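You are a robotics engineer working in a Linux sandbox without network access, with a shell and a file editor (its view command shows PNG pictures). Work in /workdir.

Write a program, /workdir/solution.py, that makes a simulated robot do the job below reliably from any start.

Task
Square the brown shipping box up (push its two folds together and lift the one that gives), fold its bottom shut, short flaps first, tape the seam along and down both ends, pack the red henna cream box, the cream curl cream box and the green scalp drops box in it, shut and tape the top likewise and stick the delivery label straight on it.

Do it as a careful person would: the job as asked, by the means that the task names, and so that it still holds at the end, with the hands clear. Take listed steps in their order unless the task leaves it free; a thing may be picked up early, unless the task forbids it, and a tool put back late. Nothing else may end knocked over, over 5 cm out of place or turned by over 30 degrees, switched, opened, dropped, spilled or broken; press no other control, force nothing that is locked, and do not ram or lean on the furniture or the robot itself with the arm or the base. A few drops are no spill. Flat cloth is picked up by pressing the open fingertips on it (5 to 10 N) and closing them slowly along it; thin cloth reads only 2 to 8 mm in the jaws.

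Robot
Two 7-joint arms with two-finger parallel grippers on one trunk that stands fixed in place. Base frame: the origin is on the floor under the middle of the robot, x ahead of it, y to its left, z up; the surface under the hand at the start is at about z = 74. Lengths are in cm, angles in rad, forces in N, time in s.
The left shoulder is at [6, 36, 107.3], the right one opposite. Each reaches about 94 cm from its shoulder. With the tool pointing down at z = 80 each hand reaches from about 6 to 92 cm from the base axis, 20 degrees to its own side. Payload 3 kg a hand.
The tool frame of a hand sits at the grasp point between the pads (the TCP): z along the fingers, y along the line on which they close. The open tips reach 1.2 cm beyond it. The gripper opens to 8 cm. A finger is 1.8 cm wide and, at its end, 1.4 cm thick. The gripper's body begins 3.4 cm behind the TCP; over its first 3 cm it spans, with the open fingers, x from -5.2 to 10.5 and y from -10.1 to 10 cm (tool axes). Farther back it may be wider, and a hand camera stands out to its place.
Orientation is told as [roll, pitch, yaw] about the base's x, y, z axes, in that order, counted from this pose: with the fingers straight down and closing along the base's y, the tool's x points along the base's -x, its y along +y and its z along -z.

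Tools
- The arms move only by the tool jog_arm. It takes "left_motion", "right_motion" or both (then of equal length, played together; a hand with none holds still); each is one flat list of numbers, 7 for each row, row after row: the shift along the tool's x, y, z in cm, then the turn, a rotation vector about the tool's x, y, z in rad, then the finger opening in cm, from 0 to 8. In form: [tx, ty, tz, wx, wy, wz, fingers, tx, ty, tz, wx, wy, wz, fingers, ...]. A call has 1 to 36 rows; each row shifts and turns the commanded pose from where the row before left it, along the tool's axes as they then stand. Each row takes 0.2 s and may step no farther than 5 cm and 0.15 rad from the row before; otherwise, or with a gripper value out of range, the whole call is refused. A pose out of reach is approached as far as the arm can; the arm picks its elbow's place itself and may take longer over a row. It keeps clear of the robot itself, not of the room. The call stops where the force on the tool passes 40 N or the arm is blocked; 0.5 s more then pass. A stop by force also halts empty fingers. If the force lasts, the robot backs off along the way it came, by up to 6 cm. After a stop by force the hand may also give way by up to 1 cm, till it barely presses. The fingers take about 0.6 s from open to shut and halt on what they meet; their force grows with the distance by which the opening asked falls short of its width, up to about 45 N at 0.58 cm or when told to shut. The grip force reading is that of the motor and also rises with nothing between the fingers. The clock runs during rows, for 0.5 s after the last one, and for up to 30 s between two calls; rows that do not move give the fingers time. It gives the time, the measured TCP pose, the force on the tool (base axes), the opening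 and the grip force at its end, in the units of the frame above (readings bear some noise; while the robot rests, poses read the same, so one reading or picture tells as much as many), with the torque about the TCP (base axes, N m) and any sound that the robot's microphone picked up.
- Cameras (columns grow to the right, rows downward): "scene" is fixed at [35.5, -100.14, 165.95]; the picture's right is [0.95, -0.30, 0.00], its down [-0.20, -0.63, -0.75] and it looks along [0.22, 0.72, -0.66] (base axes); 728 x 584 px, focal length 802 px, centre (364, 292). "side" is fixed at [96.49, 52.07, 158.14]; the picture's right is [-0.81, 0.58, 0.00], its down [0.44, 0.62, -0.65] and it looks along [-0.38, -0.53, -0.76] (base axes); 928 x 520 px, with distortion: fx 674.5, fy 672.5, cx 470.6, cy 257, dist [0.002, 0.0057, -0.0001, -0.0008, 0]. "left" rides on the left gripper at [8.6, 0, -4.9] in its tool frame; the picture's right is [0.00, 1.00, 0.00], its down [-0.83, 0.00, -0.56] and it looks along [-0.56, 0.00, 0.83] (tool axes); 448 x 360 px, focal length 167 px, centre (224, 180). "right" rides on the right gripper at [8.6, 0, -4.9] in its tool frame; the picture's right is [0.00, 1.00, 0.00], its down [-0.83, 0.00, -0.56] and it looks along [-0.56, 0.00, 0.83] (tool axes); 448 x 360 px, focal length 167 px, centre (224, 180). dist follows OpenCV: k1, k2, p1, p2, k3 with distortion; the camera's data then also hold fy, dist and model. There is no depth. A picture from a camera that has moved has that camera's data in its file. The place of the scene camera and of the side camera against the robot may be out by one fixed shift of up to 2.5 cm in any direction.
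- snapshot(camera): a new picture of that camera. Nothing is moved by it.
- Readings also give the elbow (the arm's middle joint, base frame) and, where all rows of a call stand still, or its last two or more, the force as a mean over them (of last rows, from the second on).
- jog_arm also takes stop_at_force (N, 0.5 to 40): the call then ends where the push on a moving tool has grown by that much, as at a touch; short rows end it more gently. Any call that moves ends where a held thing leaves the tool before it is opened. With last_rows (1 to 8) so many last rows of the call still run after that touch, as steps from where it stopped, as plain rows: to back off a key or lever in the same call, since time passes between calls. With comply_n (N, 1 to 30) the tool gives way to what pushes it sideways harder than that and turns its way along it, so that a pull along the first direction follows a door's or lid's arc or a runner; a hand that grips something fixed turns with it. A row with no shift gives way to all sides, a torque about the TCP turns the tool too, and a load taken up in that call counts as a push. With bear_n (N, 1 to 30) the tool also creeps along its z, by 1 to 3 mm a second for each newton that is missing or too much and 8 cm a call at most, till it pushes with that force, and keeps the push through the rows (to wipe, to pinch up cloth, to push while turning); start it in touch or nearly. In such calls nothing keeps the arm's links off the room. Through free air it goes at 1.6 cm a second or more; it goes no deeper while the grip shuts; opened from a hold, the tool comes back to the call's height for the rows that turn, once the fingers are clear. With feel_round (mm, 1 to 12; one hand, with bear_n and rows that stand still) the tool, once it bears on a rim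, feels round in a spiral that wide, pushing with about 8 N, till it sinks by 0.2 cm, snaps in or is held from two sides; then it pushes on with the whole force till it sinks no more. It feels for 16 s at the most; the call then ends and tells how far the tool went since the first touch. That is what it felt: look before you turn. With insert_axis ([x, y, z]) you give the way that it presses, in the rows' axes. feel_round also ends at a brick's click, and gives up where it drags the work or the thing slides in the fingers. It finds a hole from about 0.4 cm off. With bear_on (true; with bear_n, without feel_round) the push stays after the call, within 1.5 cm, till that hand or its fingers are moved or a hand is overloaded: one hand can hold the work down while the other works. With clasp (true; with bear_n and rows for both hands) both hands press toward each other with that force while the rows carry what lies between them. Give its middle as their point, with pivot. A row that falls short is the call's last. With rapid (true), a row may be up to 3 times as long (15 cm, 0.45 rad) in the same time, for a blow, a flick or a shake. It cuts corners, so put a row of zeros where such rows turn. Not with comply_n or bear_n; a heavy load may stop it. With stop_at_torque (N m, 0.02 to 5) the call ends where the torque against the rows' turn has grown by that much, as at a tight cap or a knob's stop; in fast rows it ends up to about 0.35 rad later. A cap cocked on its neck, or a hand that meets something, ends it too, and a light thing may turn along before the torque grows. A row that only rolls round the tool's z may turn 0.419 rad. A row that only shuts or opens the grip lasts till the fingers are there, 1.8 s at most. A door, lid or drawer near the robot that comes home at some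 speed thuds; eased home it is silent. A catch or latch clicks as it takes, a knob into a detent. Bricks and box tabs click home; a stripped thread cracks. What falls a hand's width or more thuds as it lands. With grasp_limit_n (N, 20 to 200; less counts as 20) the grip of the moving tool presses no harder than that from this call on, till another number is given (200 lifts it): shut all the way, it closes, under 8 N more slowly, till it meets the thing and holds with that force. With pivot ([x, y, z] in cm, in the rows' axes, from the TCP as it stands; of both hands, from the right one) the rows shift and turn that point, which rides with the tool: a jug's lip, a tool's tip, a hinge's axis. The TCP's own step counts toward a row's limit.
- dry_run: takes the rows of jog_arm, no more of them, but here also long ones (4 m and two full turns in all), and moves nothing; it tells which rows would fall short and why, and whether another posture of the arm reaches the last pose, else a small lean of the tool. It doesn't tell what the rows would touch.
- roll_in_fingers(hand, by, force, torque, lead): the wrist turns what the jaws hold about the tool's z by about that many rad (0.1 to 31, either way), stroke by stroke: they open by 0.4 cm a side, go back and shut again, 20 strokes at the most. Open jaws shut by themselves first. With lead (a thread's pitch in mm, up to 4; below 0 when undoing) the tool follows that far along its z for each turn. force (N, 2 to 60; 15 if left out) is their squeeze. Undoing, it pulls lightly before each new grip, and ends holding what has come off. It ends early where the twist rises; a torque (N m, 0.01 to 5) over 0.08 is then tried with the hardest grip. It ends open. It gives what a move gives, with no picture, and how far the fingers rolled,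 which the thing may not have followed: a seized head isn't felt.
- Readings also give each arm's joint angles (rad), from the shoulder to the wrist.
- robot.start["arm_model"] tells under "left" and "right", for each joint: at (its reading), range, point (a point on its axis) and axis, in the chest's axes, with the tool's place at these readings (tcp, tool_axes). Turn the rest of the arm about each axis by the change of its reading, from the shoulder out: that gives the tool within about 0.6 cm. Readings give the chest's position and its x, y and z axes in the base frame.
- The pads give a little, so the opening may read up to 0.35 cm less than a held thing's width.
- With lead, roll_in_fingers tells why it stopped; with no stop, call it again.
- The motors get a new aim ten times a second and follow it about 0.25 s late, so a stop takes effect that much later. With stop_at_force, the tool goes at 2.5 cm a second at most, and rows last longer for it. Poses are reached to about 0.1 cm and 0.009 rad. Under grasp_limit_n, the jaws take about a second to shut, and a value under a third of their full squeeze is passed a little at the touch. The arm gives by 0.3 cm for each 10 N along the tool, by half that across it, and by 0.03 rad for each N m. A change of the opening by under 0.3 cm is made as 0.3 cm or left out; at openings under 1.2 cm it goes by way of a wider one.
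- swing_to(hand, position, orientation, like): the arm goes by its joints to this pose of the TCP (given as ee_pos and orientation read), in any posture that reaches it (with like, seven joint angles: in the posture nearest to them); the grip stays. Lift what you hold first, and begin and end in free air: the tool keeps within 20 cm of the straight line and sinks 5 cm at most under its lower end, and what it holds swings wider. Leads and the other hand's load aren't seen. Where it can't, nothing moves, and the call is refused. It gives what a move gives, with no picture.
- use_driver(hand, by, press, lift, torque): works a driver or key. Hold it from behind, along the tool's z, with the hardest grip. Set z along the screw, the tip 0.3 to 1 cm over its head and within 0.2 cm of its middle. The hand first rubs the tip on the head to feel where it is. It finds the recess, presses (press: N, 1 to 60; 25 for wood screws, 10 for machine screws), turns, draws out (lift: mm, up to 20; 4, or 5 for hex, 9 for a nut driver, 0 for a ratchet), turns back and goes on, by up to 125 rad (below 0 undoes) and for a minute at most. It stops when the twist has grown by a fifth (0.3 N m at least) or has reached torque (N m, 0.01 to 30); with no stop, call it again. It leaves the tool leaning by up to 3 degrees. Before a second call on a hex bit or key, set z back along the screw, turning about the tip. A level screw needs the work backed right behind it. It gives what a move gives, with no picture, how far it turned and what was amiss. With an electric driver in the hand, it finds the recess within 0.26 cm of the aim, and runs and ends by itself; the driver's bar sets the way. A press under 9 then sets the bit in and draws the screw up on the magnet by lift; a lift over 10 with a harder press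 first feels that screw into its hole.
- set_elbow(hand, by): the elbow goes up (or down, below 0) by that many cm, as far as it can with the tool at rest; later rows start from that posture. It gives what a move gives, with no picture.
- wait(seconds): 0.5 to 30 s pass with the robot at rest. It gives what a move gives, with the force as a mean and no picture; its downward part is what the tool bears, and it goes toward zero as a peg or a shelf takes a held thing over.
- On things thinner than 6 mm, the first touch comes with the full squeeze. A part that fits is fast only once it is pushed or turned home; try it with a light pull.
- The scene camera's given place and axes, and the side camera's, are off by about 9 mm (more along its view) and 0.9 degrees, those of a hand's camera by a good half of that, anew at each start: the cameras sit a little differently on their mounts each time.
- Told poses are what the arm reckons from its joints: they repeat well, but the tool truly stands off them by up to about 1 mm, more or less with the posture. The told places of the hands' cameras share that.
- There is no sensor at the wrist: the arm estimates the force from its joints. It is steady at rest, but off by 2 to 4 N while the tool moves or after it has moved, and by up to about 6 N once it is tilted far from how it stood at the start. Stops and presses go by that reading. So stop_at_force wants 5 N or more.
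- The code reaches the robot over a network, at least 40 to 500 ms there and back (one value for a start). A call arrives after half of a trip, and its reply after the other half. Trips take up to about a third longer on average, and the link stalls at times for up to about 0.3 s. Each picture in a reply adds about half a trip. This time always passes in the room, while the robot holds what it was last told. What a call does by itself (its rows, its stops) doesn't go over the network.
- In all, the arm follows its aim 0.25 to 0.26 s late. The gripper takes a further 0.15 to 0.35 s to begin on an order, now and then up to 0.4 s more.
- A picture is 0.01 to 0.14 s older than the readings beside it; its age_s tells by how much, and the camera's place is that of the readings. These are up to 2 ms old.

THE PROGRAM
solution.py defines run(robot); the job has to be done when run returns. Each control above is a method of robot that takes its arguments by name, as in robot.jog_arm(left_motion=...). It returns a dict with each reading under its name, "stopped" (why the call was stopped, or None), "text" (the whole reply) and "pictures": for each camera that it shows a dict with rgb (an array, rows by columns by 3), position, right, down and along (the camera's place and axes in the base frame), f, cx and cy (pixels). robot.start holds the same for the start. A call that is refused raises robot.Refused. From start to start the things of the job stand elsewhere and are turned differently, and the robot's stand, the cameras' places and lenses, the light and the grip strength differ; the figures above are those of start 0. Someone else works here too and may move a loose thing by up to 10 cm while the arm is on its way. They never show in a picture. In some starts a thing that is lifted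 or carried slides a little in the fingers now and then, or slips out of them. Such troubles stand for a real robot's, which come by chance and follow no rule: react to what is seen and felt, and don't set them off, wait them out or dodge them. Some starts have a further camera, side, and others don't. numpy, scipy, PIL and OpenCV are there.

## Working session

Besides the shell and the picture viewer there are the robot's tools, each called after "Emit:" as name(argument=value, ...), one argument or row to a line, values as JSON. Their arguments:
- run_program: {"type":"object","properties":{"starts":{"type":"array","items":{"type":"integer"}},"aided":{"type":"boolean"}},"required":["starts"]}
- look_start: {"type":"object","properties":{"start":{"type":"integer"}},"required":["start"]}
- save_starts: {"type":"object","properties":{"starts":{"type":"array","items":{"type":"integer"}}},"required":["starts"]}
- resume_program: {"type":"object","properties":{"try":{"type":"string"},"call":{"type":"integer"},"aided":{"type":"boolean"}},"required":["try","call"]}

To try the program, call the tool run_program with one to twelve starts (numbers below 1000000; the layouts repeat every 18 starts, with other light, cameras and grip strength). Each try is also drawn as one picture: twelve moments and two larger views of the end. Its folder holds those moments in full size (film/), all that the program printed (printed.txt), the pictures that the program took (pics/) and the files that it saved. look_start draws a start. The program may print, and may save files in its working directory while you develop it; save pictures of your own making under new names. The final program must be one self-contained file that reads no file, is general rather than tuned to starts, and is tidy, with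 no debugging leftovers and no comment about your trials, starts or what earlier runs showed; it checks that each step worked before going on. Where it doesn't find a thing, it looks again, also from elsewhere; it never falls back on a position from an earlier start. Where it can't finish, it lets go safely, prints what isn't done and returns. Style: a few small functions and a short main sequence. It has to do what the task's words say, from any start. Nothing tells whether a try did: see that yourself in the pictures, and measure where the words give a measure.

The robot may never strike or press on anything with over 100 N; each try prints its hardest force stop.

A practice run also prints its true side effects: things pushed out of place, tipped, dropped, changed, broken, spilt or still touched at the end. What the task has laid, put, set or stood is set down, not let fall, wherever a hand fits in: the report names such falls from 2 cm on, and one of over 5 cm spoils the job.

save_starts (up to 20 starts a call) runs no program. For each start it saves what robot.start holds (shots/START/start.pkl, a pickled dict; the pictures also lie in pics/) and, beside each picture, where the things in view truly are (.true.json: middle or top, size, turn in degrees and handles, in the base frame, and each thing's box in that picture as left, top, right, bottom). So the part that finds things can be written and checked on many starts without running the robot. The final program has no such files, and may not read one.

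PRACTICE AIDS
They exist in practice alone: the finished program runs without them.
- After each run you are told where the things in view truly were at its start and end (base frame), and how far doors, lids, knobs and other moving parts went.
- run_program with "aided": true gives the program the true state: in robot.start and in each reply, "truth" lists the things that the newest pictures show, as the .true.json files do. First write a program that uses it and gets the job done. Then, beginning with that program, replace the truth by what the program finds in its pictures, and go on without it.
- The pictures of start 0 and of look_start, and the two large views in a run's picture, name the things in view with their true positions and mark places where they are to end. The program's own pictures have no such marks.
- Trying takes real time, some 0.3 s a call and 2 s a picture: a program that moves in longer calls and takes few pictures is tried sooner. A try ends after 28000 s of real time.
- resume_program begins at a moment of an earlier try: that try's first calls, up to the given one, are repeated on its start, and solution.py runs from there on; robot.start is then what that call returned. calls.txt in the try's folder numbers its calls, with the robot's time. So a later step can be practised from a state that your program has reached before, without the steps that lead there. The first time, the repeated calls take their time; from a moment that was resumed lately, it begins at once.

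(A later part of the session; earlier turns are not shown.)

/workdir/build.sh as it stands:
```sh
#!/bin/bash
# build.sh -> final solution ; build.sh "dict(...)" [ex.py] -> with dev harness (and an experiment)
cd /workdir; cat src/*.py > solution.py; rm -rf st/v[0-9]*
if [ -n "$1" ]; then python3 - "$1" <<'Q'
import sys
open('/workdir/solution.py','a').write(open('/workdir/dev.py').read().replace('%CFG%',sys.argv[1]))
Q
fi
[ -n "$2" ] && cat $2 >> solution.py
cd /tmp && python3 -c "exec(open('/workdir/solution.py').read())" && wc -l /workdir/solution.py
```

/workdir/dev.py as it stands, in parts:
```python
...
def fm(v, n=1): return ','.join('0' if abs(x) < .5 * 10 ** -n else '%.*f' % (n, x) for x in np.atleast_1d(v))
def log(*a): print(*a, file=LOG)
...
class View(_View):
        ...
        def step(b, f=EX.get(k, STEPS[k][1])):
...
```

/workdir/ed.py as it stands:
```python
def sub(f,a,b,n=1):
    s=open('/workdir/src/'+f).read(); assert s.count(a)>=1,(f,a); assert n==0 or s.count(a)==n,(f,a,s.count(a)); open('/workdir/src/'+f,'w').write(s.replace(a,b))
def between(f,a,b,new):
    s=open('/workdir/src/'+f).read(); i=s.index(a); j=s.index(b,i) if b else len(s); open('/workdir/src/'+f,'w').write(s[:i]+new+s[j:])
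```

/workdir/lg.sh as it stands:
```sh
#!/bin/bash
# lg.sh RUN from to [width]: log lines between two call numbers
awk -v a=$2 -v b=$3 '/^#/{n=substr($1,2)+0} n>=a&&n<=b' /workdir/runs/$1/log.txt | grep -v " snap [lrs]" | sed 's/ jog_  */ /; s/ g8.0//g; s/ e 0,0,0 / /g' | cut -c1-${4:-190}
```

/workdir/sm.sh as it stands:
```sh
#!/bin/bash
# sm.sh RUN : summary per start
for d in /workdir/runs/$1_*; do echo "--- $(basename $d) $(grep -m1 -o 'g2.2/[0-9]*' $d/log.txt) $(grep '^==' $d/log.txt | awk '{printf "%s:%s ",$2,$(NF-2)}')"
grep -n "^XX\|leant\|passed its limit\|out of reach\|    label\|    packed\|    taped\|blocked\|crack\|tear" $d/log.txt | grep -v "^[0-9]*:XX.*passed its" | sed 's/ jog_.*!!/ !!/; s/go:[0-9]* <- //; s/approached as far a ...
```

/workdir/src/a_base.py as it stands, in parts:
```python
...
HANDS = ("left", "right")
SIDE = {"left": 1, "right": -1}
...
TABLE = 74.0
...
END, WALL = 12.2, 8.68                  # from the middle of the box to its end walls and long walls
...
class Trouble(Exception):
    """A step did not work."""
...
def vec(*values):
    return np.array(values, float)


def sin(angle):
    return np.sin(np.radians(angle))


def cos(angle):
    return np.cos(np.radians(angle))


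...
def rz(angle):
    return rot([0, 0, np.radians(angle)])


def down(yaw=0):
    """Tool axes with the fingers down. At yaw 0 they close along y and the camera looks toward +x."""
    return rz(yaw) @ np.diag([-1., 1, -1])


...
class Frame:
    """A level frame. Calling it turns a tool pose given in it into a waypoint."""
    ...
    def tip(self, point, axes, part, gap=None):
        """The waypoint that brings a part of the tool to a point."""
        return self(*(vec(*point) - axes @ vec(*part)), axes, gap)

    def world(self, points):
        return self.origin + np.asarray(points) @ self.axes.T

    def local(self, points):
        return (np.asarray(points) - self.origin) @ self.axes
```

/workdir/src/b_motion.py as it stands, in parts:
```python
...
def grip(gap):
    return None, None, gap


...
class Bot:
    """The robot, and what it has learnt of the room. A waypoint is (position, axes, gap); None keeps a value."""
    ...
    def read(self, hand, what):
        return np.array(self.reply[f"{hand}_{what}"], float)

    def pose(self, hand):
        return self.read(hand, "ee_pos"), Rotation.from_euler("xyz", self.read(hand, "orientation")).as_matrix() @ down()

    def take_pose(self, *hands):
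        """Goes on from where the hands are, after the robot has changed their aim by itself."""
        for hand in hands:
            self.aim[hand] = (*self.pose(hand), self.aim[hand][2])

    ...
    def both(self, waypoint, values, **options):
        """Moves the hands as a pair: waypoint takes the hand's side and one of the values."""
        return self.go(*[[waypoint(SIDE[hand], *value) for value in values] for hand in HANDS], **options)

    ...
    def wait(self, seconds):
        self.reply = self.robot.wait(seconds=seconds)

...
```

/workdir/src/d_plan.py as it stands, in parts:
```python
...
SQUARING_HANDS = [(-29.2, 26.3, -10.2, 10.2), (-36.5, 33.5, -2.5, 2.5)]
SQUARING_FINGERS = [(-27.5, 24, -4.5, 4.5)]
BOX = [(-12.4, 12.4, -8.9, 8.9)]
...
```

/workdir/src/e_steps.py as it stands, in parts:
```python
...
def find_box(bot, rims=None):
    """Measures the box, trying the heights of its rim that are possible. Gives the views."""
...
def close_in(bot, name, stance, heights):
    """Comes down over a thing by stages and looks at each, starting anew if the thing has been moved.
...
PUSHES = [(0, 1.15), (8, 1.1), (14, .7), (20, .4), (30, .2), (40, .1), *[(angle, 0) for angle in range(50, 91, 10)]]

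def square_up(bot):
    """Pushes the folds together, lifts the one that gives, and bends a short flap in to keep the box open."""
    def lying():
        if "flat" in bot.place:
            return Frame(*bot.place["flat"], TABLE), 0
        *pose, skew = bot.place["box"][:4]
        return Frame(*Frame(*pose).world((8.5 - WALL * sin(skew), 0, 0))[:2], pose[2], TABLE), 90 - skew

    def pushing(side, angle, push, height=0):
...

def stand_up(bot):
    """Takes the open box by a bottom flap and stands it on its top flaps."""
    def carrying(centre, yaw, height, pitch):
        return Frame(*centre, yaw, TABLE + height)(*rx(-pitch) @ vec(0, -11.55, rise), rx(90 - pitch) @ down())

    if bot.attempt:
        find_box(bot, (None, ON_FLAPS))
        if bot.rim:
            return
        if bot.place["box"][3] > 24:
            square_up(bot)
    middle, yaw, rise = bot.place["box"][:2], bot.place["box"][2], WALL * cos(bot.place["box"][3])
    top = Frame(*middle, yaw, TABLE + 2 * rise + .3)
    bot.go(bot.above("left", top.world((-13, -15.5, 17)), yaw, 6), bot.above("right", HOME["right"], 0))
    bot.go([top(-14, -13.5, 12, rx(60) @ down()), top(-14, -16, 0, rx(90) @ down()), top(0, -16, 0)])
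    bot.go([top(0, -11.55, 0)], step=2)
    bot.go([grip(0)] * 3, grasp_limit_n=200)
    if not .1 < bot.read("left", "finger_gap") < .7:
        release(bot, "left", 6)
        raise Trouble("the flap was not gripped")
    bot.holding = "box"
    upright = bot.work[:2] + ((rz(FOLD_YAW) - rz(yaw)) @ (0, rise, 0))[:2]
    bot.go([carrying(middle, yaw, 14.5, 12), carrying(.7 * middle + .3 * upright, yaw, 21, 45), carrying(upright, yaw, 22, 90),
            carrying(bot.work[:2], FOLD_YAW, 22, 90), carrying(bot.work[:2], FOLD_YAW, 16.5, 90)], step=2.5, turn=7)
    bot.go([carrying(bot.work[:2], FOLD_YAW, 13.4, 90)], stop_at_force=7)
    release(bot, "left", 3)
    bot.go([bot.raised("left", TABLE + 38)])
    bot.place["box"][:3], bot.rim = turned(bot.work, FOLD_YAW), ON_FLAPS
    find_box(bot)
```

```bash
cd /workdir; ./sm.sh 086 170; for s in 73 74 78 80 82 75; do echo "#### $s"; n=$(grep "^== 2" runs/086_start$s/log.txt | awk '{print $(NF-2)}'); ./lg.sh 086_start$s $((n+7)) $((n+14)) 250 | grep -v "^    fit" | sed 's/square_up://; s/(the readings.*stop)//'; done
```

```text
--- 086_start13 g2.2/21 0:0 1:15 2:68 3:90 4:102 5:124 6:203 7:235 8:305 9:342 10:368 11:390 12:444 13:523 
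#131 shift_box:999 !! left hand out of reach, : row 19 (row 19: joint 1 at its end (1 is at the shoulder); short by 0.4 cm and 0.0 rad)
XX both:176 <- shift_box:999 <- bring_box:1011 <- tape:1174 Trouble('a pose is out of reach')
#189 is_taped:1199 !! left hand out of reach, : row 14 (row 14: the arm would meet the other arm; short by 2.9 cm and 0.052 rad)
XX is_taped:1199 <- tape:1179 Trouble('a pose is out of reach')
#199 is_taped:1199 !! left hand out of reach, : row 14 (row 14: the arm would meet the other arm; short by 2.0 cm and 0.035 rad)
    taped True True snap
XX pick:810 <- pack_carton:1236 <- <lambda>:1356 Trouble('the green carton was not gripped')
P -3.1,0 90.0 0.00 | P -3.1,0 89.2 1.00 | P 1.7,0 90.1 0.95 | P -0.1,0.1 89.9 0.79 | 
    taped True True snap snap snap
    label 0,-4.3 -0.1 1.0
#481 stick_label:1309 !! left hand out of reach, : row 1 (row 1: the arm is stretched; short by 1.1 cm and 0.0 rad)
#482 stick_label:1310 !! left hand out of reach, : row 1 (row 1: the arm is stretched; short by 2.1 cm and 0.0 rad)
XX stick_label:1310 Trouble('a pose is out of reach')
#485 let_go:1336 !! left hand out of reach, : row 1 (row 1: the arm is stretched; short by 1.9 cm and 0.0 rad)
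    label 0,-4.3 0 1.0
#498 stick_label:1309 !! left hand out of reach, : row 1 (row 1: the arm is stretched; short by 1.1 cm and 0.0 rad)
#499 stick_label:1310 !! left hand out of reach, : row 1 (row 1: the arm is stretched; short by 2.2 cm and 0.0 rad)
XX stick_label:1310 Trouble('a pose is out of reach')
#502 let_go:1336 !! left hand out of reach, : row 1 (row 1: the arm is stretched; short by 2.8 cm and 0.0 rad)
    label 0,-4.4 0 1.0
#515 stick_label:1309 !! left hand out of reach, : row 1 (row 1: the arm is stretched; short by 1.2 cm and 0.0 rad)
#516 stick_label:1310 !! left hand out of reach, : row 1 (row 1: the arm is stretched; short by 1.8 cm and 0.0 rad)
#517 stick_label:1311 !! left hand out of reach, : row 1 (row 1: the arm is stretched; short by 1.3 cm and 0.0 rad)
--- 086_start65 g2.2/44 0:0 1:15 2:61 3:83 4:95 5:118 6:171 7:202 8:228 9:291 10:317 11:339 12:392 13:429 
    taped True True snap
P -3.1,-0.1 90.2 0.98 | 
XX pick:812 <- pack_carton:1236 <- <lambda>:1356 Trouble('the cream slipped out of the hand')
P 1.9,-1.0 89.2 0.30 | P 1.7,0 90.1 0.93 | P -0.1,0 90.0 0.86 | 
XX put_gun_back:1083 <- tape:1178 Trouble('the gun slipped out of the hand')
    taped True True snap snap thud
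    label -0.2,-4.3 -0.8 1.0
--- 086_start73  0:0 1:15 2:61 
#74 square_up:893 !! stopped in row 3 (right hand): F passed its limit at 47 N 
#85 square_up:885 !! right hand out of reach, : row 10 (row 10: joint 2, 4 at its end (1 is at the shoulder); short by 1.6 cm and 0.0 rad)
XX both:176 <- square_up:885 Trouble('a pose is out of reach')
#96 square_up:885 !! right hand out of reach, : row 9 (row 9: joint 2, 4 at its end (1 is at the shoulder); short by 0.8 cm and 0.0 rad)
XX both:176 <- square_up:885 Trouble('a pose is out of reach')
#107 square_up:885 !! right hand out of reach, : row 9 (row 9: joint 2, 4 at its end (1 is at the shoulder); short by 0.8 cm and 0.0 rad)
XX both:176 <- square_up:885 Trouble('a pose is out of reach')
#118 square_up:885 !! right hand out of reach, : row 9 (row 9: joint 2, 4 at its end (1 is at the shoulder); short by 0.8 cm and 0.0 rad)
XX both:176 <- square_up:885 Trouble('a pose is out of reach')
--- 086_start74 g2.2/43 0:0 1:15 2:44 3:82 4:94 5:116 
#58 square_up:894 !! stopped in row 17 (left hand): F passed its limit at 136 N 
XX take_gun:1078 <- tape:1176 Trouble('the gun slipped out of the hand')
XX run_gun:1151 <- tape:1177 Trouble('the gun slipped out of the hand')
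#236 find_fallen_gun:1101 !! right hand out of reach, : row 7 (row 7: the arm is stretched; short by 0.6 cm and 0.14 rad)
XX find_fallen_gun:1101 <- restore_gun:1133 <- tape:1173 Trouble('a pose is out of reach')
#238 let_go:1334 !! right hand out of reach, : row 1 (row 1: the arm is stretched; short by 0.7 cm and 0.0 rad)
#239 let_go:1336 !! right hand out of reach, : row 1 (row 1: the arm is stretched; short by 0.9 cm and 0.0 rad)
#265 find_fallen_gun:1101 !! right hand out of reach, : row 7 (row 7: the arm is stretched; short by 0.7 cm and 0.14 rad)
XX find_fallen_gun:1101 <- restore_gun:1133 <- tape:1173 Trouble('a pose is out of reach')
#267 let_go:1334 !! right hand out of reach, : row 1 (row 1: the arm is stretched; short by 0.7 cm and 0.0 rad)
#268 let_go:1336 !! right hand out of reach, : row 1 (row 1: the arm is stretched; short by 0.9 cm and 0.0 rad)
#294 find_fallen_gun:1101 !! right hand out of reach, : row 7 (row 7: the arm is stretched; short by 0.7 cm and 0.14 rad)
XX find_fallen_gun:1101 <- restore_gun:1133 <- tape:1173 Trouble('a pose is out of reach')
#296 let_go:1334 !! right hand out of reach, : row 2 (row 2: the arm is stretched; short by 1.3 cm and 0.0 rad)
#297 let_go:1336 !! right hand out of reach, : row 1 (row 1: the arm is stretched; short by 1.9 cm and 0.0 rad)
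--- 086_start75 g2.2/24 0:0 1:15 2:78 3:100 4:112 5:134 6:187 7:218 8:252 9:278 10:304 11:326 12:379 13:424 
    taped True True snap
P -2.9,0.1 89.4 0.88 | P 2.1,0 91.1 0.96 | P -0.1,0 90.2 0.83 | 
    taped True True snap snap snap
    label -0.5,-4.1 -1.1 1.0
--- 086_start78  0:0 1:15 2:120 
XX pick:812 <- make_room:844 Trouble('the red slipped out of the hand')
#134 square_up:894 !! stopped in row 17 (left hand): F passed its limit at 100 N 
#150 square_up:894 !! stopped in row 17 (left hand): F passed its limit at 118 N 
#166 square_up:894 !! stopped in row 17 (left hand): F passed its limit at 148 N 
#182 square_up:894 !! stopped in row 17 (left hand): F passed its limit at 121 N 
#198 square_up:894 !! stopped in row 17 (left hand): F passed its limit at 124 N 
--- 086_start80 g2.2/28 0:0 1:15 2:73 3:110 4:122 5:144 6:197 7:228 8:254 9:280 10:306 11:328 12:381 13:426 
#86 square_up:893 !! stopped in row 5 (right hand): F passed its limit at 64 N 
    taped True True snap
P -3.1,0 89.5 0.91 | P 1.8,0 89.4 0.91 | P -0.1,-0.1 90.2 0.79 | 
    taped True True snap snap
    label -0.7,-4.5 -0.9 1.0
--- 086_start82 g2.2/32 0:0 1:15 2:61 3:99 4:111 5:133 6:186 7:217 8:243 9:288 10:317 11:339 12:392 13:437 
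#75 square_up:894 !! stopped in row 17 (left hand): F passed its limit at 116 N 
    taped True True snap
P -3.0,-0.2 89.4 1.00 | P 2.0,-0.1 89.9 0.89 | P -0.1,0.2 90.1 0.84 | 
    taped True True snap snap
    label -0.3,-4.1 -1.4 1.0
--- 086_start84 g2.2/29 0:0 1:15 2:27 3:49 4:61 5:83 6:136 7:167 8:193 9:256 10:330 11:352 12:406 13:443 
    taped True True snap
P -3.8,-1.7 89.9 0.57 | 
XX pick:812 <- pack_carton:1236 <- <lambda>:1356 Trouble('the cream slipped out of the hand')
P 1.6,0.4 90.3 0.33 | P 2.0,0.1 90.1 0.93 | 
XX pick:812 <- pack_carton:1236 <- <lambda>:1356 Trouble('the red slipped out of the hand')
P 0.8,-0.5 90.1 0.32 | P 0,0 90.6 0.88 | 
XX put_gun_back:1084 <- tape:1178 Trouble('the gun slipped out of the hand')
    taped True True snap snap snap thud
    label -0.5,-4.1 -0.9 1.0
XX put_gun_back:1084 <- restore_gun:1137 Trouble('the gun slipped out of the hand')
#### 73
#69 885 |l 60.2,-0.3,75.5 F -1,1,0 g5.0 |r 57.1,-45.3,75.5 e 0.2,0,0 F -2,-1,-0 g5.0
#70 888 |l 60.4,-1.5,75.5 e 0.3,1.2,0 F -1,25,6 g5.0 |r 57.2,-44.1,75.6 e 0,-1.2,0.1 F -3,-24,-1 g5.0 || W=2 B 59.5,-14.3,74.2 y-95 t0
#71 889 |l 60.5,3.0,77.3 e 0,0.1,-0.1 F 0,3,0 g5.0 |r 58.4,-28.0,91.0 e 0.1,-0.2,0.1 F -2,-5,2 g5.0 || W=88 B 59.4,-14.3,74.2 y-94 t0
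#72 889 |l 60.5,3.3,77.4 e 0,0.1,-0.1 F 1,5,-1 g5.0 |r 58.4,-27.3,90.9 e 0.1,-0.2,0 F 0,-6,0 g5.0 || W=90 B 59.4,-14.3,74.3 y-94 t0
#73 892 |r 58.5,-26.5,88.3 e 0.1,-0.5,0.1 F -1,-13,2 g5.0 || W=95 B 59.4,-14.4,74.3 y-94 t0
#74 893 |r 58.6,-26.6,87.9 e 0.2,-0.5,-0.3 F 0,-5,3 g5.0 !! stopped in row 3 (right hand): F passed its limit at 47 N  || W=95 B 59.5,-14.3,74.3 y-94 t0
XX go:164 <- 893 Trouble('stopped in row 3 (right hand): the force on the tool passed its limit at 47 N ; the commanded pose is now the measured one')
#### 74
#52 885 |l 58.5,9.2,75.5 F 1,0,2 g5.0 |r 50.0,-34.9,75.5 e 0.1,0.1,0 F -1,-1,-1 g5.0
#53 888 |l 58.3,8.2,75.5 e 0.4,1.3,0 F 3,28,3 g5.0 |r 50.2,-33.7,75.4 e -0.2,-1.0,-0.1 F -6,-27,3 g5.0 || W=2 B 55.9,-4.3,74.2 y-101 t0
#54 889 |l 59.0,12.5,77.2 e 0,0.1,-0.1 F 0,2,0 g5.0 |r 53.2,-17.8,90.9 F 0,-2,2 g5.0 || W=89 B 55.7,-4.7,74.2 y-101 t0
#55 889 |l 59.0,12.9,77.4 e 0,0.2,-0.1 F 1,4,-1 g5.0 |r 53.4,-17.2,90.9 e 0,-0.1,0 F 0,-5,-1 g5.0 || W=91 B 55.7,-4.6,74.4 y-101 t0
#56 892 |r 53.5,-16.5,88.1 e 0,-0.4,-0.1 F -1,-12,1 g5.0 || W=97 B 55.8,-4.8,74.3 y-101 t1
#57 893 |r 53.8,-16.2,87.7 e 0.2,-0.2,-0.5 F -5,-11,22 g5.0 || W=99 B 55.8,-4.8,74.4 y-101 t1
#58 894 |l 48.5,22.3,79.1 e 0.3,1.9,1.6 F 0,1,1 g0.1/4 !! stopped in row 17 (left hand): F passed its limit at 136 N  || W=98 lb=2 B 55.8,-4.0,74.2 y-100 t0
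XX go:164 <- 894 Trouble('stopped in row 17 (left hand): the force on the tool passed its limit at 136 N ; the commanded pose is now the measured one')
#### 78
#128 885 |l 60.1,-1.3,75.6 e 0.1,0,0.1 F -1,-1,0 g5.0 |r 56.3,-46.3,75.6 e 0,-0.1,0.1 F -1,2,-1 g5.0
#129 888 |l 60.3,-2.4,75.6 e 0.4,1.2,0.1 F 2,23,5 g5.0 |r 56.3,-45.0,75.7 e -0.2,-1.2,0.2 F -3,-25,-2 g5.0 || W=2 B 59.0,-15.2,74.2 y-95 t0
#130 889 |l 60.5,2.1,77.3 e 0.1,0.2,-0.1 F -1,2,-1 g5.0 |r 57.8,-28.9,91.0 e 0,-0.1,0.1 F -2,-4,1 g5.0 || W=88 B 58.9,-15.2,74.2 y-95 t0
#131 889 |l 60.5,2.5,77.4 e 0.1,0.3,-0.1 F -1,3,-1 g5.0 |r 57.9,-28.2,91.0 e 0,-0.2,0.1 F -1,-4,-1 g5.0 || W=91 B 58.9,-15.1,74.2 y-94 t0
#132 892 |r 57.9,-27.5,88.3 e 0,-0.5,0.1 F 0,-10,2 g5.0 || W=98 B 58.9,-16.1,74.3 y-95 t1
#133 893 |r 58.1,-27.4,87.5 e 0.2,-0.4,-0.7 F -5,-12,21 g5.0 || W=100 B 58.9,-16.0,74.4 y-95 t1
#134 894 |l 48.8,10.6,79.0 e 0.2,1.8,1.5 F 0,-1,1 g0.1 !! stopped in row 17 (left hand): F passed its limit at 100 N  || W=100 B 58.9,-15.7,74.2 y-94 t0
XX go:164 <- 894 Trouble('stopped in row 17 (left hand): the force on the tool passed its limit at 100 N ; the commanded pose is now the measured one')
#### 80
#81 885 |l 60.0,-0.6,75.5 F 2,2,0 g5.0 |r 55.8,-45.5,75.6 e -0.1,0,0.1 F 1,1,0 g5.0
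#82 888 |l 60.3,-1.8,75.6 e 0.4,1.1,0.1 F 2,26,6 g5.0 |r 56.0,-44.2,75.7 e -0.2,-1.1,0.2 F -1,-24,-1 g5.0 || W=2 B 59.0,-14.6,74.2 y-96 t0
#83 889 |l 60.4,2.8,77.4 e 0.1,0.1,0 F 2,5,0 g5.0 |r 57.5,-28.2,91.0 e 0,-0.2,0.2 F 0,-4,2 g5.0 || W=87 B 58.9,-14.3,74.2 y-95 t0
#84 889 |l 60.4,3.1,77.4 e 0,0.2,-0.1 F 3,4,-3 g5.0 |r 57.6,-27.4,91.0 e 0,-0.1,0.1 F 0,-4,0 g5.0 || W=90 B 58.8,-14.5,74.3 y-95 t1
#85 892 |r 57.7,-26.8,88.3 e 0,-0.5,0.1 F -1,-12,2 g5.0 || W=94 B 58.9,-14.5,74.2 y-95 t0
#86 893 |r 57.9,-26.8,87.9 e 0.1,-0.5,-0.3 F 0,-4,2 g5.0 !! stopped in row 5 (right hand): F passed its limit at 64 N  || W=93 B 59.0,-14.1,74.2 y-95 t0
XX go:164 <- 893 Trouble('stopped in row 5 (right hand): the force on the tool passed its limit at 64 N ; the commanded pose is now the measured one')
#### 82
#69 885 |l 52.1,6.5,75.5 F 0,0,1 g5.1 |r 60.4,-37.8,75.6 e -0.1,-0.1,0.1 F -1,-2,2 g5.0
#70 888 |l 52.5,5.3,75.6 e 0,1.1,0.1 F -7,26,5 g5.1 |r 60.2,-36.7,75.8 e 0.1,-1.3,0.3 F 4,-26,1 g5.0 || W=2 B 54.8,-7.3,74.2 y-79 t0
#71 889 |l 51.5,9.8,77.3 e -0.1,0,-0.1 F 1,1,-2 g5.1 |r 57.2,-20.7,91.1 e -0.1,-0.2,0.2 F -1,-8,2 g5.0 || W=88 B 54.6,-7.3,74.2 y-79 t0
#72 889 |l 51.4,10.1,77.4 e 0,0.1,-0.1 F 0,3,-3 g5.1 |r 57.1,-20.0,91.0 e 0,-0.2,0.1 F 0,-9,0 g5.0 || W=91 B 54.6,-7.2,74.3 y-79 t0
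#73 892 |r 56.9,-19.3,88.4 e 0,-0.5,0.2 F 1,-17,4 g5.0 || W=99 B 54.9,-8.1,74.4 y-80 t1
#74 893 |r 57.1,-19.3,87.0 e 0.2,-0.5,-1.2 F 0,-15,9 g5.0 || W=101 B 54.9,-8.2,74.5 y-79 t1
#75 894 |l 38.1,14.9,78.9 e -0.3,1.6,1.4 F 0,-1,4 g0.0 !! stopped in row 17 (left hand): F passed its limit at 116 N  || W=102 lb=3 B 54.9,-7.9,74.2 y-79 t0
XX go:164 <- 894 Trouble('stopped in row 17 (left hand): the force on the tool passed its limit at 116 N ; the commanded pose is now the measured one')
#### 75
#86 885 |l 59.6,-3.3,75.5 e 0,-0.1,0 F -2,-2,-0 g5.0 |r 53.5,-47.9,75.6 e -0.1,0,0.1 F 0,0,0 g5.0
#87 888 |l 59.8,-4.4,75.5 e 0.4,1.2,0 F 1,24,7 g5.0 |r 53.7,-46.6,75.6 e -0.2,-1.1,0.1 F -4,-26,0 g5.0 || W=2 B 58.0,-17.1,74.2 y-98 t0
#88 889 |l 60.1,0,77.3 e 0,0,-0.1 F -1,0,-3 g5.0 |r 56.0,-30.6,90.9 F -1,-3,2 g5.0 || W=90 B 57.8,-17.4,74.2 y-98 t0
#89 889 |l 60.1,0.4,77.4 e 0,0.1,-0.1 F 0,2,-4 g5.0 |r 56.1,-29.9,90.9 e 0,-0.1,0 F -2,-5,0 g5.0 || W=92 B 57.8,-17.4,74.4 y-98 t1
#90 892 |r 56.1,-29.2,88.3 e -0.1,-0.5,0.1 F -2,-12,3 g5.0 || W=99 B 57.8,-17.9,74.3 y-98 t1
#91 893 |r 56.3,-29.1,87.6 e 0.1,-0.3,-0.6 F -7,-11,22 g5.0 || W=100 B 57.8,-17.9,74.4 y-98 t1
#92 894 |l 48.8,7.5,77.5 F 1,2,-2 g0.0/19 || W=100 lb=12 B 57.7,-17.6,74.2 y-98 t0
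```

```bash
cd /workdir; python3 - <<'E'
import cv2,glob,numpy as np
ims=[]
for s in (74,78,82):
    fs=sorted(glob.glob(f'runs/086_start{s}/pics/*scene.png')); print(s,[f.split('/')[-1] for f in fs][:4])
    f=[f for f in fs if not f.split('/')[-1].startswith('000')][1 if s==78 else 0]
    ims.append(cv2.resize(cv2.imread(f),(728,584))[40:480,100:628])
cv2.imwrite('v/a.png',np.hstack(ims))
E
grep -n "leant\|hardest\|touch" runs/086_start78/log.txt | head -5 | cut -c1-300; diff bak/src_081/e_steps.py src/e_steps.py
```

```text
74 ['000_scene.png', '073_scene.png', '173_scene.png', '244_scene.png']
78 ['000_scene.png', '089_scene.png', '164_scene.png', '182_scene.png']
82 ['000_scene.png', '098_scene.png']
219,220c219,222
<         x, z = ((-20.5 + push - max(.8, 5.2 - (5 * cos(angle) - .3) / max(sin(angle), .1)), 1.5) if side > 0 else
<                 (4.35 + 17 * cos(angle) - push, max(1.5, .9 + 17 * sin(angle) - max(angle - 50, 0) / 40)))
---
>         """As the box opens, the body of the left hand takes over from its fingers, and rises to keep the wrist clear."""
>         rise = max(angle - 50, 0) / 20
>         x, z = ((-20.5 + push - max(.8, 5.2 - ((5 + rise) * cos(angle) - .3) / max(sin(angle), .1)), 1.5 + rise) if side > 0 else
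>                 (4.35 + 17 * cos(angle) - push, max(1.5, .9 + 17 * sin(angle) - rise / 2)))
225c227
<         return flat.tip(vec(-21.5 - back, -5.7, 6 + angle / 70) + rz(angle) @ (0, -6.5, 0), down(90 + angle / 2), (0, -10.1, 0))
---
>         return flat.tip(vec(-21.5 - back, -5.7, 3.5) + rz(angle) @ (0, -6.5, 0), down(90 + 1.25 * angle), (0, -10.1, 0))
240,243c242,247
<     bot.go(right=[flat(3.7, 0, 14.2)], step=.5)
<     bot.go(right=[grip(5)] * 4, bear_n=22, bear_on=True)
<     bot.go([flat(-29, 0, 2), flat(-33.5, 0, 10), flat(-34, -12.4, 10, down(90), 0), bending(0, 1.5)])
<     bot.go([bending(angle) for angle in range(0, 71, 10)] + [grip(0)] * 5, step=.7)
---
>     # Leaning past square, the box is held open by the right hand alone. Its flap swings in only nearer to square.
>     bot.go(right=[flat(3.3, 0, 14.2)], step=.5)
>     bot.go(right=[grip(5)] * 5, bear_n=24, bear_on=True)
>     bot.go([flat(-29, 0, 4), flat(-33.5, 0, 8), flat(-34, -12.4, 8, down(90), 0), bending(0, 1.5), bending(0)])
>     bot.go(right=[(bot.aim["right"][0] + .8 * flat.axes[:, 0], None, None), grip(5)], step=.3, bear_n=22, bear_on=True)
>     bot.go([bending(angle) for angle in range(10, 61, 10)] + [grip(0)] * 5, step=.7)
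245c249
<     bot.go([flat(-34, -12, 27)], [flat(5.5, 0, 15.5), flat(10, 0, 27)], step=2)
---
>     bot.go([flat(-34, -12, 27)], [flat(5.5, 0, 16.5), flat(10, 0, 27)], step=2)
```

View /workdir/v/a.png

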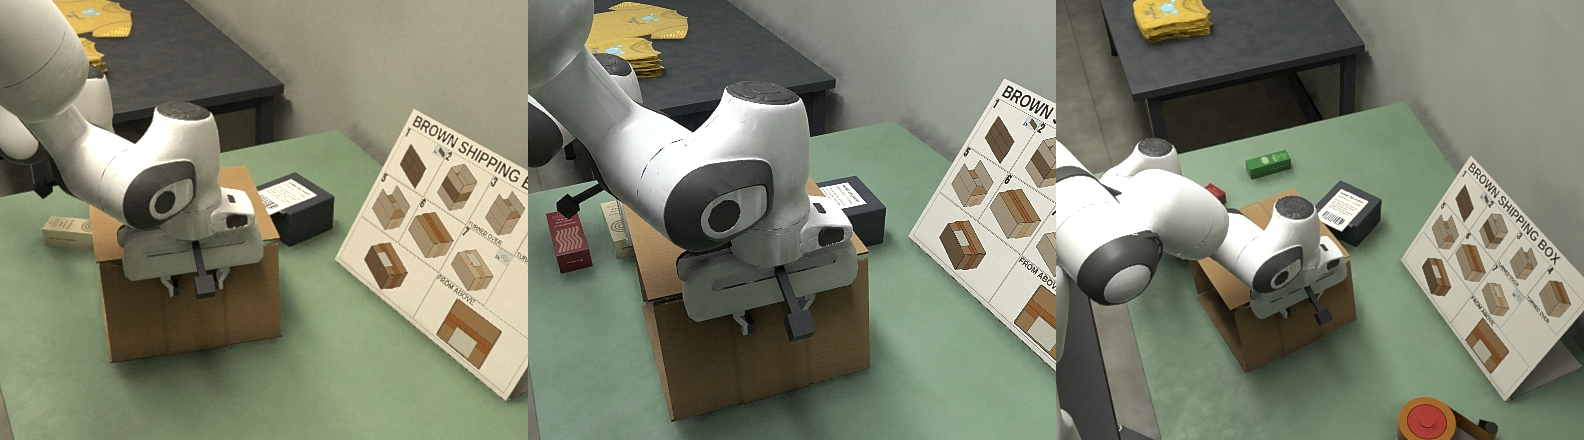

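```bash
cd /workdir; cat > ex.py <<'E'
_go = Bot.go
def go(self, left=(), right=(), **o):
    if len(left) == 5 and not right and left[2][2] == 0:
        fl = Frame(*self.place['box'][:3], TABLE); fl = Frame(*fl.world((8.5, 0, 0))[:2], fl.yaw, TABLE)
        _go(self, left[:3]); self.wait(.5); F0, T0 = self.read('left', 'force'), self.read('left', 'ft_torque')
        hit = _go(self, [left[3]], step=.2, stop_at_force=8)
        if hit: _go(self, [(self.aim['left'][0] - (0, 0, .3), None, None)], step=.1)
        self.wait(.5)
        p, A = self.pose('left'); F, T = (self.read('left', 'force') - F0) @ fl.axes, (self.read('left', 'ft_torque') - T0) @ fl.axes
        log('   HIT', hit, 'tcp', fm(fl.local(p)), 'F', fm(F), 'T', fm(T, 2), 'r', fm(100 * np.cross(F, T) / (F @ F)), 'elbow', fm(fl.local(self.read('left', 'elbow'))))
        self.robot.snapshot(camera='scene'); self.robot.snapshot(camera='left')
        try: self.robot.snapshot(camera='side')
        except Exception: pass
        raise SystemError
    return _go(self, left, right, **o)
Bot.go = go
E
./build.sh "dict(last=2, once=1, q=1, src='086')" ex.py; ls runs/086_start{74,78,82}/pics/000*
```

```text
1504 /workdir/solution.py
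runs/086_start74/pics/000_left.json
runs/086_start74/pics/000_left.png
runs/086_start74/pics/000_right.json
runs/086_start74/pics/000_right.png
runs/086_start74/pics/000_scene.json
runs/086_start74/pics/000_scene.png
runs/086_start74/pics/000_side.json
runs/086_start74/pics/000_side.png
runs/086_start78/pics/000_left.json
runs/086_start78/pics/000_left.png
runs/086_start78/pics/000_right.json
runs/086_start78/pics/000_right.png
runs/086_start78/pics/000_scene.json
runs/086_start78/pics/000_scene.png
runs/086_start78/pics/000_side.json
runs/086_start78/pics/000_side.png
runs/086_start82/pics/000_left.json
runs/086_start82/pics/000_left.png
runs/086_start82/pics/000_right.json
runs/086_start82/pics/000_right.png
runs/086_start82/pics/000_scene.json
runs/086_start82/pics/000_scene.png
runs/086_start82/pics/000_side.json
runs/086_start82/pics/000_side.png
```

Emit:
resume_program(
  try="086_start82",
  call=61,
  aided=true,
)

```text
start 82: the program ran to its end; ended at 152 s after 22 calls; force stops 0; side effects: order carton right is still touched; order carton back is still touched; order curl is still touched; order carton left bottom is still touched; picture: runs/087_start82/film.png
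truly, at the start (base frame, cm): brown shipping box middle [57.6, -13.3, 74.2], turned -75.0 degrees; red henna cream box middle [57.1, 4.2, 75.8], turned -89.0 degrees; brown shipping box inside top [53.3, -14.4, 82.8], turned -75.0 degrees; cream curl cream box middle [52.4, 17.6, 75.9], turned 50.0 degrees; green scalp drops box middle [67.0, 35.8, 75.8], turned 93.0 degrees; delivery label middle [76.6, 8.7, 81.5], turned -55.0 degrees; brown shipping box left wall middle [56.7, -9.9, 74.9], turned to 2.0 degrees (shut 90.0, open 0.0); brown shipping box front top flap middle [66.7, -10.9, 74.2], turned to 0.0 degrees (shut 90.0, open 0.0); brown shipping box left top flap middle [65.4, -7.6, 74.9], turned to 0.0 degrees (shut 90.0, open 0.0); brown shipping box front bottom flap middle [48.5, -15.7, 74.2], turned to 0.0 degrees (shut 90.0, open 0.0); brown shipping box left bottom flap middle [48.0, -12.2, 74.9], turned to 0.0 degrees (shut 90.0, open 0.0); brown shipping box back wall middle [62.0, -29.7, 75.2], turned to 178.0 degrees (shut 90.0, open 0.0); brown shipping box back top flap middle [71.0, -27.3, 75.2], turned to 0.0 degrees (shut 90.0, open 0.0); brown shipping box back bottom flap middle [52.9, -32.1, 75.2], turned to 0.0 degrees (shut 90.0, open 0.0); brown shipping box right wall middle [62.9, -33.1, 74.5], turned to 2.0 degrees (shut 90.0, open 0.0); brown shipping box right top flap middle [71.6, -30.8, 74.5], turned to -0.0 degrees (shut 90.0, open 0.0)
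truly, at the end (base frame, cm): brown shipping box middle [54.7, -7.7, 74.2], turned -79.0 degrees; red henna cream box middle [46.2, 26.6, 75.8], turned 120.0 degrees; cream curl cream box middle [44.4, 18.7, 75.8], turned -63.0 degrees; green scalp drops box middle [67.0, 35.8, 75.8], turned 93.0 degrees; delivery label middle [76.6, 8.7, 81.5], turned -55.0 degrees; brown shipping box right wall middle [56.7, -18.1, 82.7], turned to 101.0 degrees (shut 90.0, open 0.0); brown shipping box right top flap middle [65.6, -16.4, 82.7], turned to 0.0 degrees (shut 90.0, open 0.0); brown shipping box right bottom flap middle [47.9, -19.8, 82.7], turned to -0.0 degrees (shut 90.0, open 0.0); brown shipping box left bottom flap middle [43.3, 4.0, 82.7], turned to 2.0 degrees (shut 90.0, open 0.0); brown shipping box back wall middle [54.1, -4.5, 91.2], turned to 79.0 degrees (shut 90.0, open 0.0); brown shipping box left wall middle [52.1, 5.9, 82.7], turned to 101.0 degrees (shut 90.0, open 0.0); brown shipping box back top flap middle [63.3, -2.7, 91.2], turned to 0.0 degrees (shut 90.0, open 0.0); brown shipping box back bottom flap middle [44.9, -6.3, 91.2], turned to 0.0 degrees (shut 90.0, open 0.0); brown shipping box front top flap middle [63.9, -5.9, 74.2], turned to 0.1 degrees (shut 90.0, open 0.0); brown shipping box front bottom flap middle [45.5, -9.5, 74.2], turned to 0.0 degrees (shut 90.0, open 0.0); brown shipping box left top flap middle [61.0, 7.6, 82.7], turned to 0.0 degrees (shut 90.0, open 0.0)
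truly, parts that move: brown shipping box left wall turns from 90 (shut) to 0 (open) degrees: 2 at the start, 2 to 101 on the way, 101 at the end; brown shipping box front top flap turns from 90 (shut) to 0 (open) degrees: 0 at the start, 0 to 0.1 on the way, 0.1 at the end; brown shipping box left top flap turns from 90 (shut) to 0 (open) degrees: 0 at the start, 0 to 0 on the way, 0 at the end; brown shipping box front bottom flap turns from 90 (shut) to 0 (open) degrees: 0 at the start, 0 to 0 on the way, 0 at the end; brown shipping box left bottom flap turns from 90 (shut) to 0 (open) degrees: 0 at the start, 0 to 2 on the way, 2 at the end; brown shipping box back wall turns from 90 (shut) to 0 (open) degrees: 178 at the start, 79 to 178 on the way, 79 at the end; brown shipping box back top flap turns from 90 (shut) to 0 (open) degrees: 0 at the start, 0 to 0 on the way, 0 at the end; brown shipping box back bottom flap turns from 90 (shut) to 0 (open) degrees: 0 at the start, 0 to 0 on the way, 0 at the end
step 2 call 82 SystemError()
FAILED 2 squaring up call 83
```

```bash
cd /workdir; grep -A0 "HIT" runs/087_start82/log.txt; grep "fit cream" runs/086_start78/log.txt | tail -2;  grep "fit cream" runs/086_start74/log.txt | head -8 | tail -2; grep "894" runs/086_start78/log.txt | grep "^#" | cut -c1-90
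```

```text
   HIT True tcp -33.4,-12.4,4.9 F -1.0,-4.7,10.0 T 0.11,0.25,-0.14 r -1.5,0.8,0.2 elbow -35.9,-48.3,53.6
    fit cream 47.4,17.5,-90.2 q0.63 err -0.07,0.15,-0.23 t0.1
    fit cream 47.4,17.5,-90.2 q0.63 err -0.07,0.14,-0.22 t0.1
    fit cream 44.3,22.4,-32.9 q0.60 err -0.25,0.67,0.11 t0.1
    fit cream 44.4,21.7,-33.1 q0.91 err -0.07,0.01,-0.07 t3.7
#134 square_up:894 jog_  |l 48.8,10.6,79.0 e 0.2,1.8,1.5 F 0,-1,1 g0.1 !! stopped in row 1
#150 square_up:894 jog_  |l 48.6,18.0,79.0 e 0,2.0,1.5 F 1,-1,2 g0.0 !! stopped in row 17 
#166 square_up:894 jog_  |l 48.0,23.3,78.9 e 0.1,1.4,1.4 F -4,-2,21 g0.0 !! stopped in row
#182 square_up:894 jog_  |l 46.2,25.9,79.0 e -0.3,2.0,1.5 F 0,-2,0 g1.0 !! stopped in row 
#198 square_up:894 jog_  |l 46.3,25.8,79.0 e -0.2,1.6,1.5 F 1,-2,-1 g0.0 !! stopped in row
```

```bash
cd /workdir; ./lg.sh 086_start73 75 84 210 | sed 's/let_go://'; echo; ./lg.sh 086_start80 87 92 210| sed 's/let_go://'; for s in 65 84 13; do grep "square_up:89[2-5]" runs/086_start$s/log.txt | grep "^#" | sed 's/square_up://; s/jog_//; s/ B .*//' | cut -c1-120; done
```

```text
#76 1334 |l 60.6,4.0,82.2 e 0,0,-0.1 F 1,3,-2 g5.0 |r 58.5,-26.5,92.8 e 0,0.1,0 F -1,-2,0 g5.0 || W=94 B 58.0,-13.7,78.8 y-96 t6
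#77 1336 |l 60.6,3.6,108.0 e -0.1,-0.4,0 F 1,4,0 |r 58.5,-26.4,108.0 e -0.1,0.2,0 F -1,-3,-2 || W=97 B 47.8,-7.2,98.4 y-116 t57
#78 1337 swin  |l 48.0,25.0,108.0 e  F 1,0,1 || W=35 B 42.6,-2.1,74.2 y-121 t0
#79 1337 swin  |r 48.0,-48.0,108.0 e  F 1,0,-1
#80 watch:724 |l 48.0,25.0,108.0 F 0,1,0 |r 48.0,-48.0,108.0 F 1,0,-1
#81 watch:725 |l 56.2,7.2,111.2 F 0,2,-1 |r 56.2,-35.7,111.2 e 0,0.1,0 F -2,-1,0
    box None 39.0,-8.0,-120.6,53.9,26.0,-1.2,3.6,-0.9 q0.78 err 0,0.1,0.4,-0.7
#84 square_up:883 |l 50.6,11.6,97.5 F 0,0,1 g5.0 |r 27.6,-27.3,107.0 e 0.1,0.1,0.1 F -1,-2,-1 g5.0

#88 1334 |l 60.6,3.7,82.2 e 0,-0.1,0 F 1,3,-2 g5.0 |r 57.9,-26.8,92.8 e 0,0.1,-0.1 F 0,-2,-1 g5.0 || W=93 B 59.1,-14.0,79.0 y-95 t0
#89 1336 |l 60.6,3.4,108.0 e -0.1,-0.4,0 F 2,2,-1 |r 57.9,-26.7,107.9 e 0.1,0.2,-0.1 F 0,-3,-1 || W=90 B 53.1,-7.4,96.1 y-108 t33
#90 1337 swin  |l 48.0,25.0,108.0 e  F 2,0,1 !! heard: thud || W=35 B 48.9,-9.9,74.2 y-97 t0
#91 1337 swin  |r 48.0,-48.0,108.0 e  F 0,1,0
#92 watch:724 |l 48.0,25.0,108.0 F 0,1,1 |r 48.0,-48.0,108.0 F 0,1,0
#73 892   |r 57.3,-26.7,88.2 e 0,-0.5,0 F -1,-12,2 g5.0 || W=99
#74 893   |r 57.4,-26.6,87.6 e 0.1,-0.3,-0.6 F -4,-11,22 g5.0 || W=100
#75 894   |l 50.6,10.2,77.5 e 0,0.2,0 F 1,6,-2 g0.0/34 || W=102 lb=12
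#76 895   |r 57.5,-26.8,86.8 e 0.2,0.3,-1.4 F 1,2,22 g5.0 || W=100 lb=9
#39 892   |r 58.0,-26.4,88.2 e -0.1,-0.4,0 F -1,-11,2 g5.0 || W=97
#40 893   |r 58.1,-26.3,87.8 e 0,-0.3,-0.4 F -9,-12,24 g5.0 || W=97
#41 894   |l 48.7,9.9,77.5 e 0,0.1,0 F 0,4,-1 g0.0/22 || W=99 lb=12
#42 895   |r 58.2,-26.5,86.9 e 0.2,0.3,-1.3 F -3,2,23 g5.0 || W=96 lb=7
#80 892   |r 50.0,-24.2,88.3 e 0.1,-0.3,0.1 F 3,-13,4 g5.0 || W=100
#81 893   |r 50.0,-24.2,87.1 e 0.2,-0.3,-1.1 F 3,-14,8 g5.0 || W=101
#82 894   |l 31.0,8.1,77.4 e -0.1,0.1,-0.1 F -2,5,0 g0.0/16 || W=101 lb=11
#83 895   |r 50.2,-24.4,86.8 e 0.2,0.3,-1.4 F -2,3,23 g5.0 || W=98 lb=8
```

```bash
cd /workdir; python3 - <<'E'
exec(open('ed.py').read())
sub('d_plan.py','''SQUARING_FINGERS = [(-27.5, 24, -4.5, 4.5)]''','''SQUARING_FINGERS = [(-29.5, 24, -4.5, 4.5), (-35.5, -17, -20.5, -10.5)]''')
between('e_steps.py','def square_up(bot):','def stand_up(bot):','''def lying(bot):
    """The frame of the box on its side, as that of the flat box, and how far it stands open."""
    if "flat" in bot.place:
        return Frame(*bot.place["flat"], TABLE), 0
    *pose, skew = bot.place["box"][:4]
    return Frame(*Frame(*pose).world((8.5 - WALL * sin(skew), 0, 0))[:2], pose[2], TABLE), 90 - skew


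def bend_flap(bot, flat):
    """While the right hand holds the box open, the end of the left hand's body bends a short flap in."""
    def bending(angle, back=0.):
        return flat.tip(vec(-21.5 - back, -5.7, 3.5) + rz(angle) @ (0, -6.5, 0), down(90 + 1.25 * angle), (0, -10.1, 0))

    # Leaning past square, the box is held open by the right hand alone. Its flap swings in only nearer to square.
    bot.go(right=[flat(3.3, 0, 14.2), flat(3.3, 0, 13.4)], step=.4)
    bot.go(right=[grip(5)] * 5, bear_n=23, bear_on=True)
    bot.go([flat(-28.5, 0, 5.2), flat(-33.5, 0, 8), flat(-34, -12.4, 8, down(90), 0), flat(-33.5, -12.2, 5.5)])
    if bot.go([bending(0, 1.5)], stop_at_force=12):
        raise Trouble("something lies beside the flap")
    bot.go([bending(0)])
    bot.go(right=[(bot.aim["right"][0] + .8 * flat.axes[:, 0], None, None), grip(5)], step=.3, bear_n=22, bear_on=True)
    bot.go([bending(angle) for angle in range(10, 61, 10)] + [grip(0)] * 5, step=.7)
    bot.go([bending(30, 1), bending(0, 2)], step=1.5)
    bot.go([flat(-34, -12, 27)], [flat(5.5, 0, 16.5), flat(10, 0, 27)], step=2)
    bot.take_pose("right")


def square_up(bot):
    """Pushes the folds together, lifts the one that gives, and bends a short flap in to keep the box open."""
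    def pushing(side, angle, push, height=0):
        """As the box opens, the body of the left hand takes over from its fingers, and rises to keep the wrist clear."""
        rise = max(angle - 50, 0) / 20
        x, z = ((-20.5 + push - max(.8, 5.2 - ((5 + rise) * cos(angle) - .3) / max(sin(angle), .1)), 1.5 + rise) if side > 0 else
                (4.35 + 17 * cos(angle) - push, max(1.5, .9 + 17 * sin(angle) - rise / 2)))
        return lying(bot)[0](x, 0, z + height, down(90 - 90 * side), 5)

    if "flat" in bot.place:
        close_in(bot, "flat", lambda: {hand: (pushing(SIDE[hand], 0, -1.2)[0], bot.place["flat"][2] + 90 - 90 * SIDE[hand], 5)
                                       for hand in HANDS}, (24, 16))
    else:
        find_box(bot)
        bot.both(pushing, [(lying(bot)[1], -3, 22)])
    flat, opened = lying(bot)
    bot.both(pushing, [(opened, -1.2)], step=1.5)
    bot.place.pop("flat", None)
    bot.place["box"] = vec(*flat.world((-8.5 + WALL * cos(opened), 0, 0))[:2], flat.yaw, 90 - opened, 0, 0, 0, 0)
    try:
        bot.both(pushing, [(opened, np.interp(opened, *zip(*PUSHES)))], step=.5)
        bot.both(pushing, [step for step in PUSHES if step[0] > opened], step=.8)
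        bot.place["box"] = vec(*flat.world((-8.5, 0, 0))[:2], flat.yaw, 12, 26, 0, 0, 0)
        bend_flap(bot, flat)
    except Trouble:
        bot.go(right=[flat(23, 0, 17)])     # lets the box sink back in its place
        raise
    find_box(bot)
    if bot.place["box"][3] > 24:
        raise Trouble("the box did not stay open")


''')
E
./lg.sh 086_start74 139 143 200 | grep -v "^    fit"; grep "rest\|roll_gun\|slide\|XX" runs/086_start74/log.txt | sed -n '2,30p' | cut -c1-150; ./lg.sh 086_start74 203 208 200; grep "^#236" runs/086_start74/log.txt
```

```text
#139 take_gun:1069 |r 44.3,-49.3,88.4 e -0.1,0,0 F 0,0,1 g4.5
#140 take_gun:1071 |r 47.7,-50.1,77.0 e -0.1,-0.1,0.1 F 1,-1,2 g4.5
#141 take_gun:1073 |r 47.7,-50.1,77.0 e -0.1,-0.1,0 F -1,0,5 g2.2/43
#142 take_gun:1078 |r 47.7,-50.1,85.5 e -0.1,-0.1,-2.5 F 2,0,0 g0.0/33 T0.13 !! stopped in row 4 (right hand): the held thing left the tool H -4.06,1.65,8.60 t0
XX go:162 <- take_gun:1078 <- tape:1176 Trouble('the gun slipped out of the hand')
#40 slide:776 jog_  |r 72.6,-27.8,76.5 e 0,-0.1,0.7 F -0,0,0 g8.0 !! stopped in row 14 (right hand): F changed by as much as was asked
#41 slide:778 jog_  |r 72.7,-27.7,76.5 e 0.1,0.1,0 F -4,-1,11 g8.0
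#42 slide:781 jog_  |r 53.3,-15.8,76.5 e 0,0.1,0 F -1,2,11 g8.0 || W=2 B 55.8,-4.6,74.2 y-101 t0
#43 slide:783 jog_  |r 53.1,-16.1,100.0 e -0.1,-0.2,-0.5 F 0,0,-1 g8.0
#44 slide:785 snap right
XX go:164 <- square_up:894 Trouble('stopped in row 17 (left hand): the force on the tool passed its limit at 136 N (the readings are from after the st
XX go:162 <- take_gun:1078 <- tape:1176 Trouble('the gun slipped out of the hand')
    rest fallen gun 0.8677494199535963 46.5,-50.2,-12.0
    rest fallen gun 0.8549618320610687 46.5,-50.1,-11.8
XX go:162 <- run_gun:1151 <- tape:1177 Trouble('the gun slipped out of the hand')
    rest gun upside down 0.6131578947368421 83.5,-23.0,-82.7
XX go:168 <- find_fallen_gun:1101 <- restore_gun:1133 <- tape:1173 Trouble('a pose is out of reach')
    rest gun upside down 0.6058201058201058 83.6,-23.0,-82.7
XX go:168 <- find_fallen_gun:1101 <- restore_gun:1133 <- tape:1173 Trouble('a pose is out of reach')
    rest gun upside down 0.6062992125984252 83.5,-23.0,-82.7
XX go:168 <- find_fallen_gun:1101 <- restore_gun:1133 <- tape:1173 Trouble('a pose is out of reach')
#203 take_gun:1078 |r 47.8,-50.0,88.0 F 3,0,-3 g2.2/43 T0.20 H -4.24,1.73,0.02 t0
#204 take_gun:1079 |r 58.0,-51.9,104.1 e 0,0.1,0.1 F 0,-2,-4 g2.2/43 T0.20 H -4.26,1.76,0.02 t0
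#205 run_gun:1149 |l 47.2,-20.4,99.6 e -0.1,0,0 F -0,-0,2 H -4.26,1.80,0.03 t0
#206 run_gun:1150 |l 47.4,-20.4,94.3 e 0.1,-0.1,0.7 F 0,0,15 g7.9 H -4.28,1.80,0.05 t0 || W=88 rb=94 B 59.2,-23.6,87.6 y30 t90
#207 run_gun:1151 |r 64.1,-40.5,109.7 e -4.3,-32.3,2.6 F 1,-0,3 g0.0/31 T0.14 !! heard: thud stopped in row 12 (right hand): the held thing left the tool || W=88 bb=85 fb=84 rb=94 B 59.4,-22.8,87.6 y3
XX go:162 <- run_gun:1151 <- tape:1177 Trouble('the gun slipped out of the hand')
#236 find_fallen_gun:1101 jog_  |r 84.5,-29.7,104.0 e -3.0,-0.7,0 F 3,0,1 g8.0 q0,1.1,0.1,0.5,-0.1,1.6,-1.6 E38,-33,115 !! right hand out of reach, approached as far as the arm can: row 7 (row 7: the arm is stretched; short by 0.6 cm and 0.14 rad)
```

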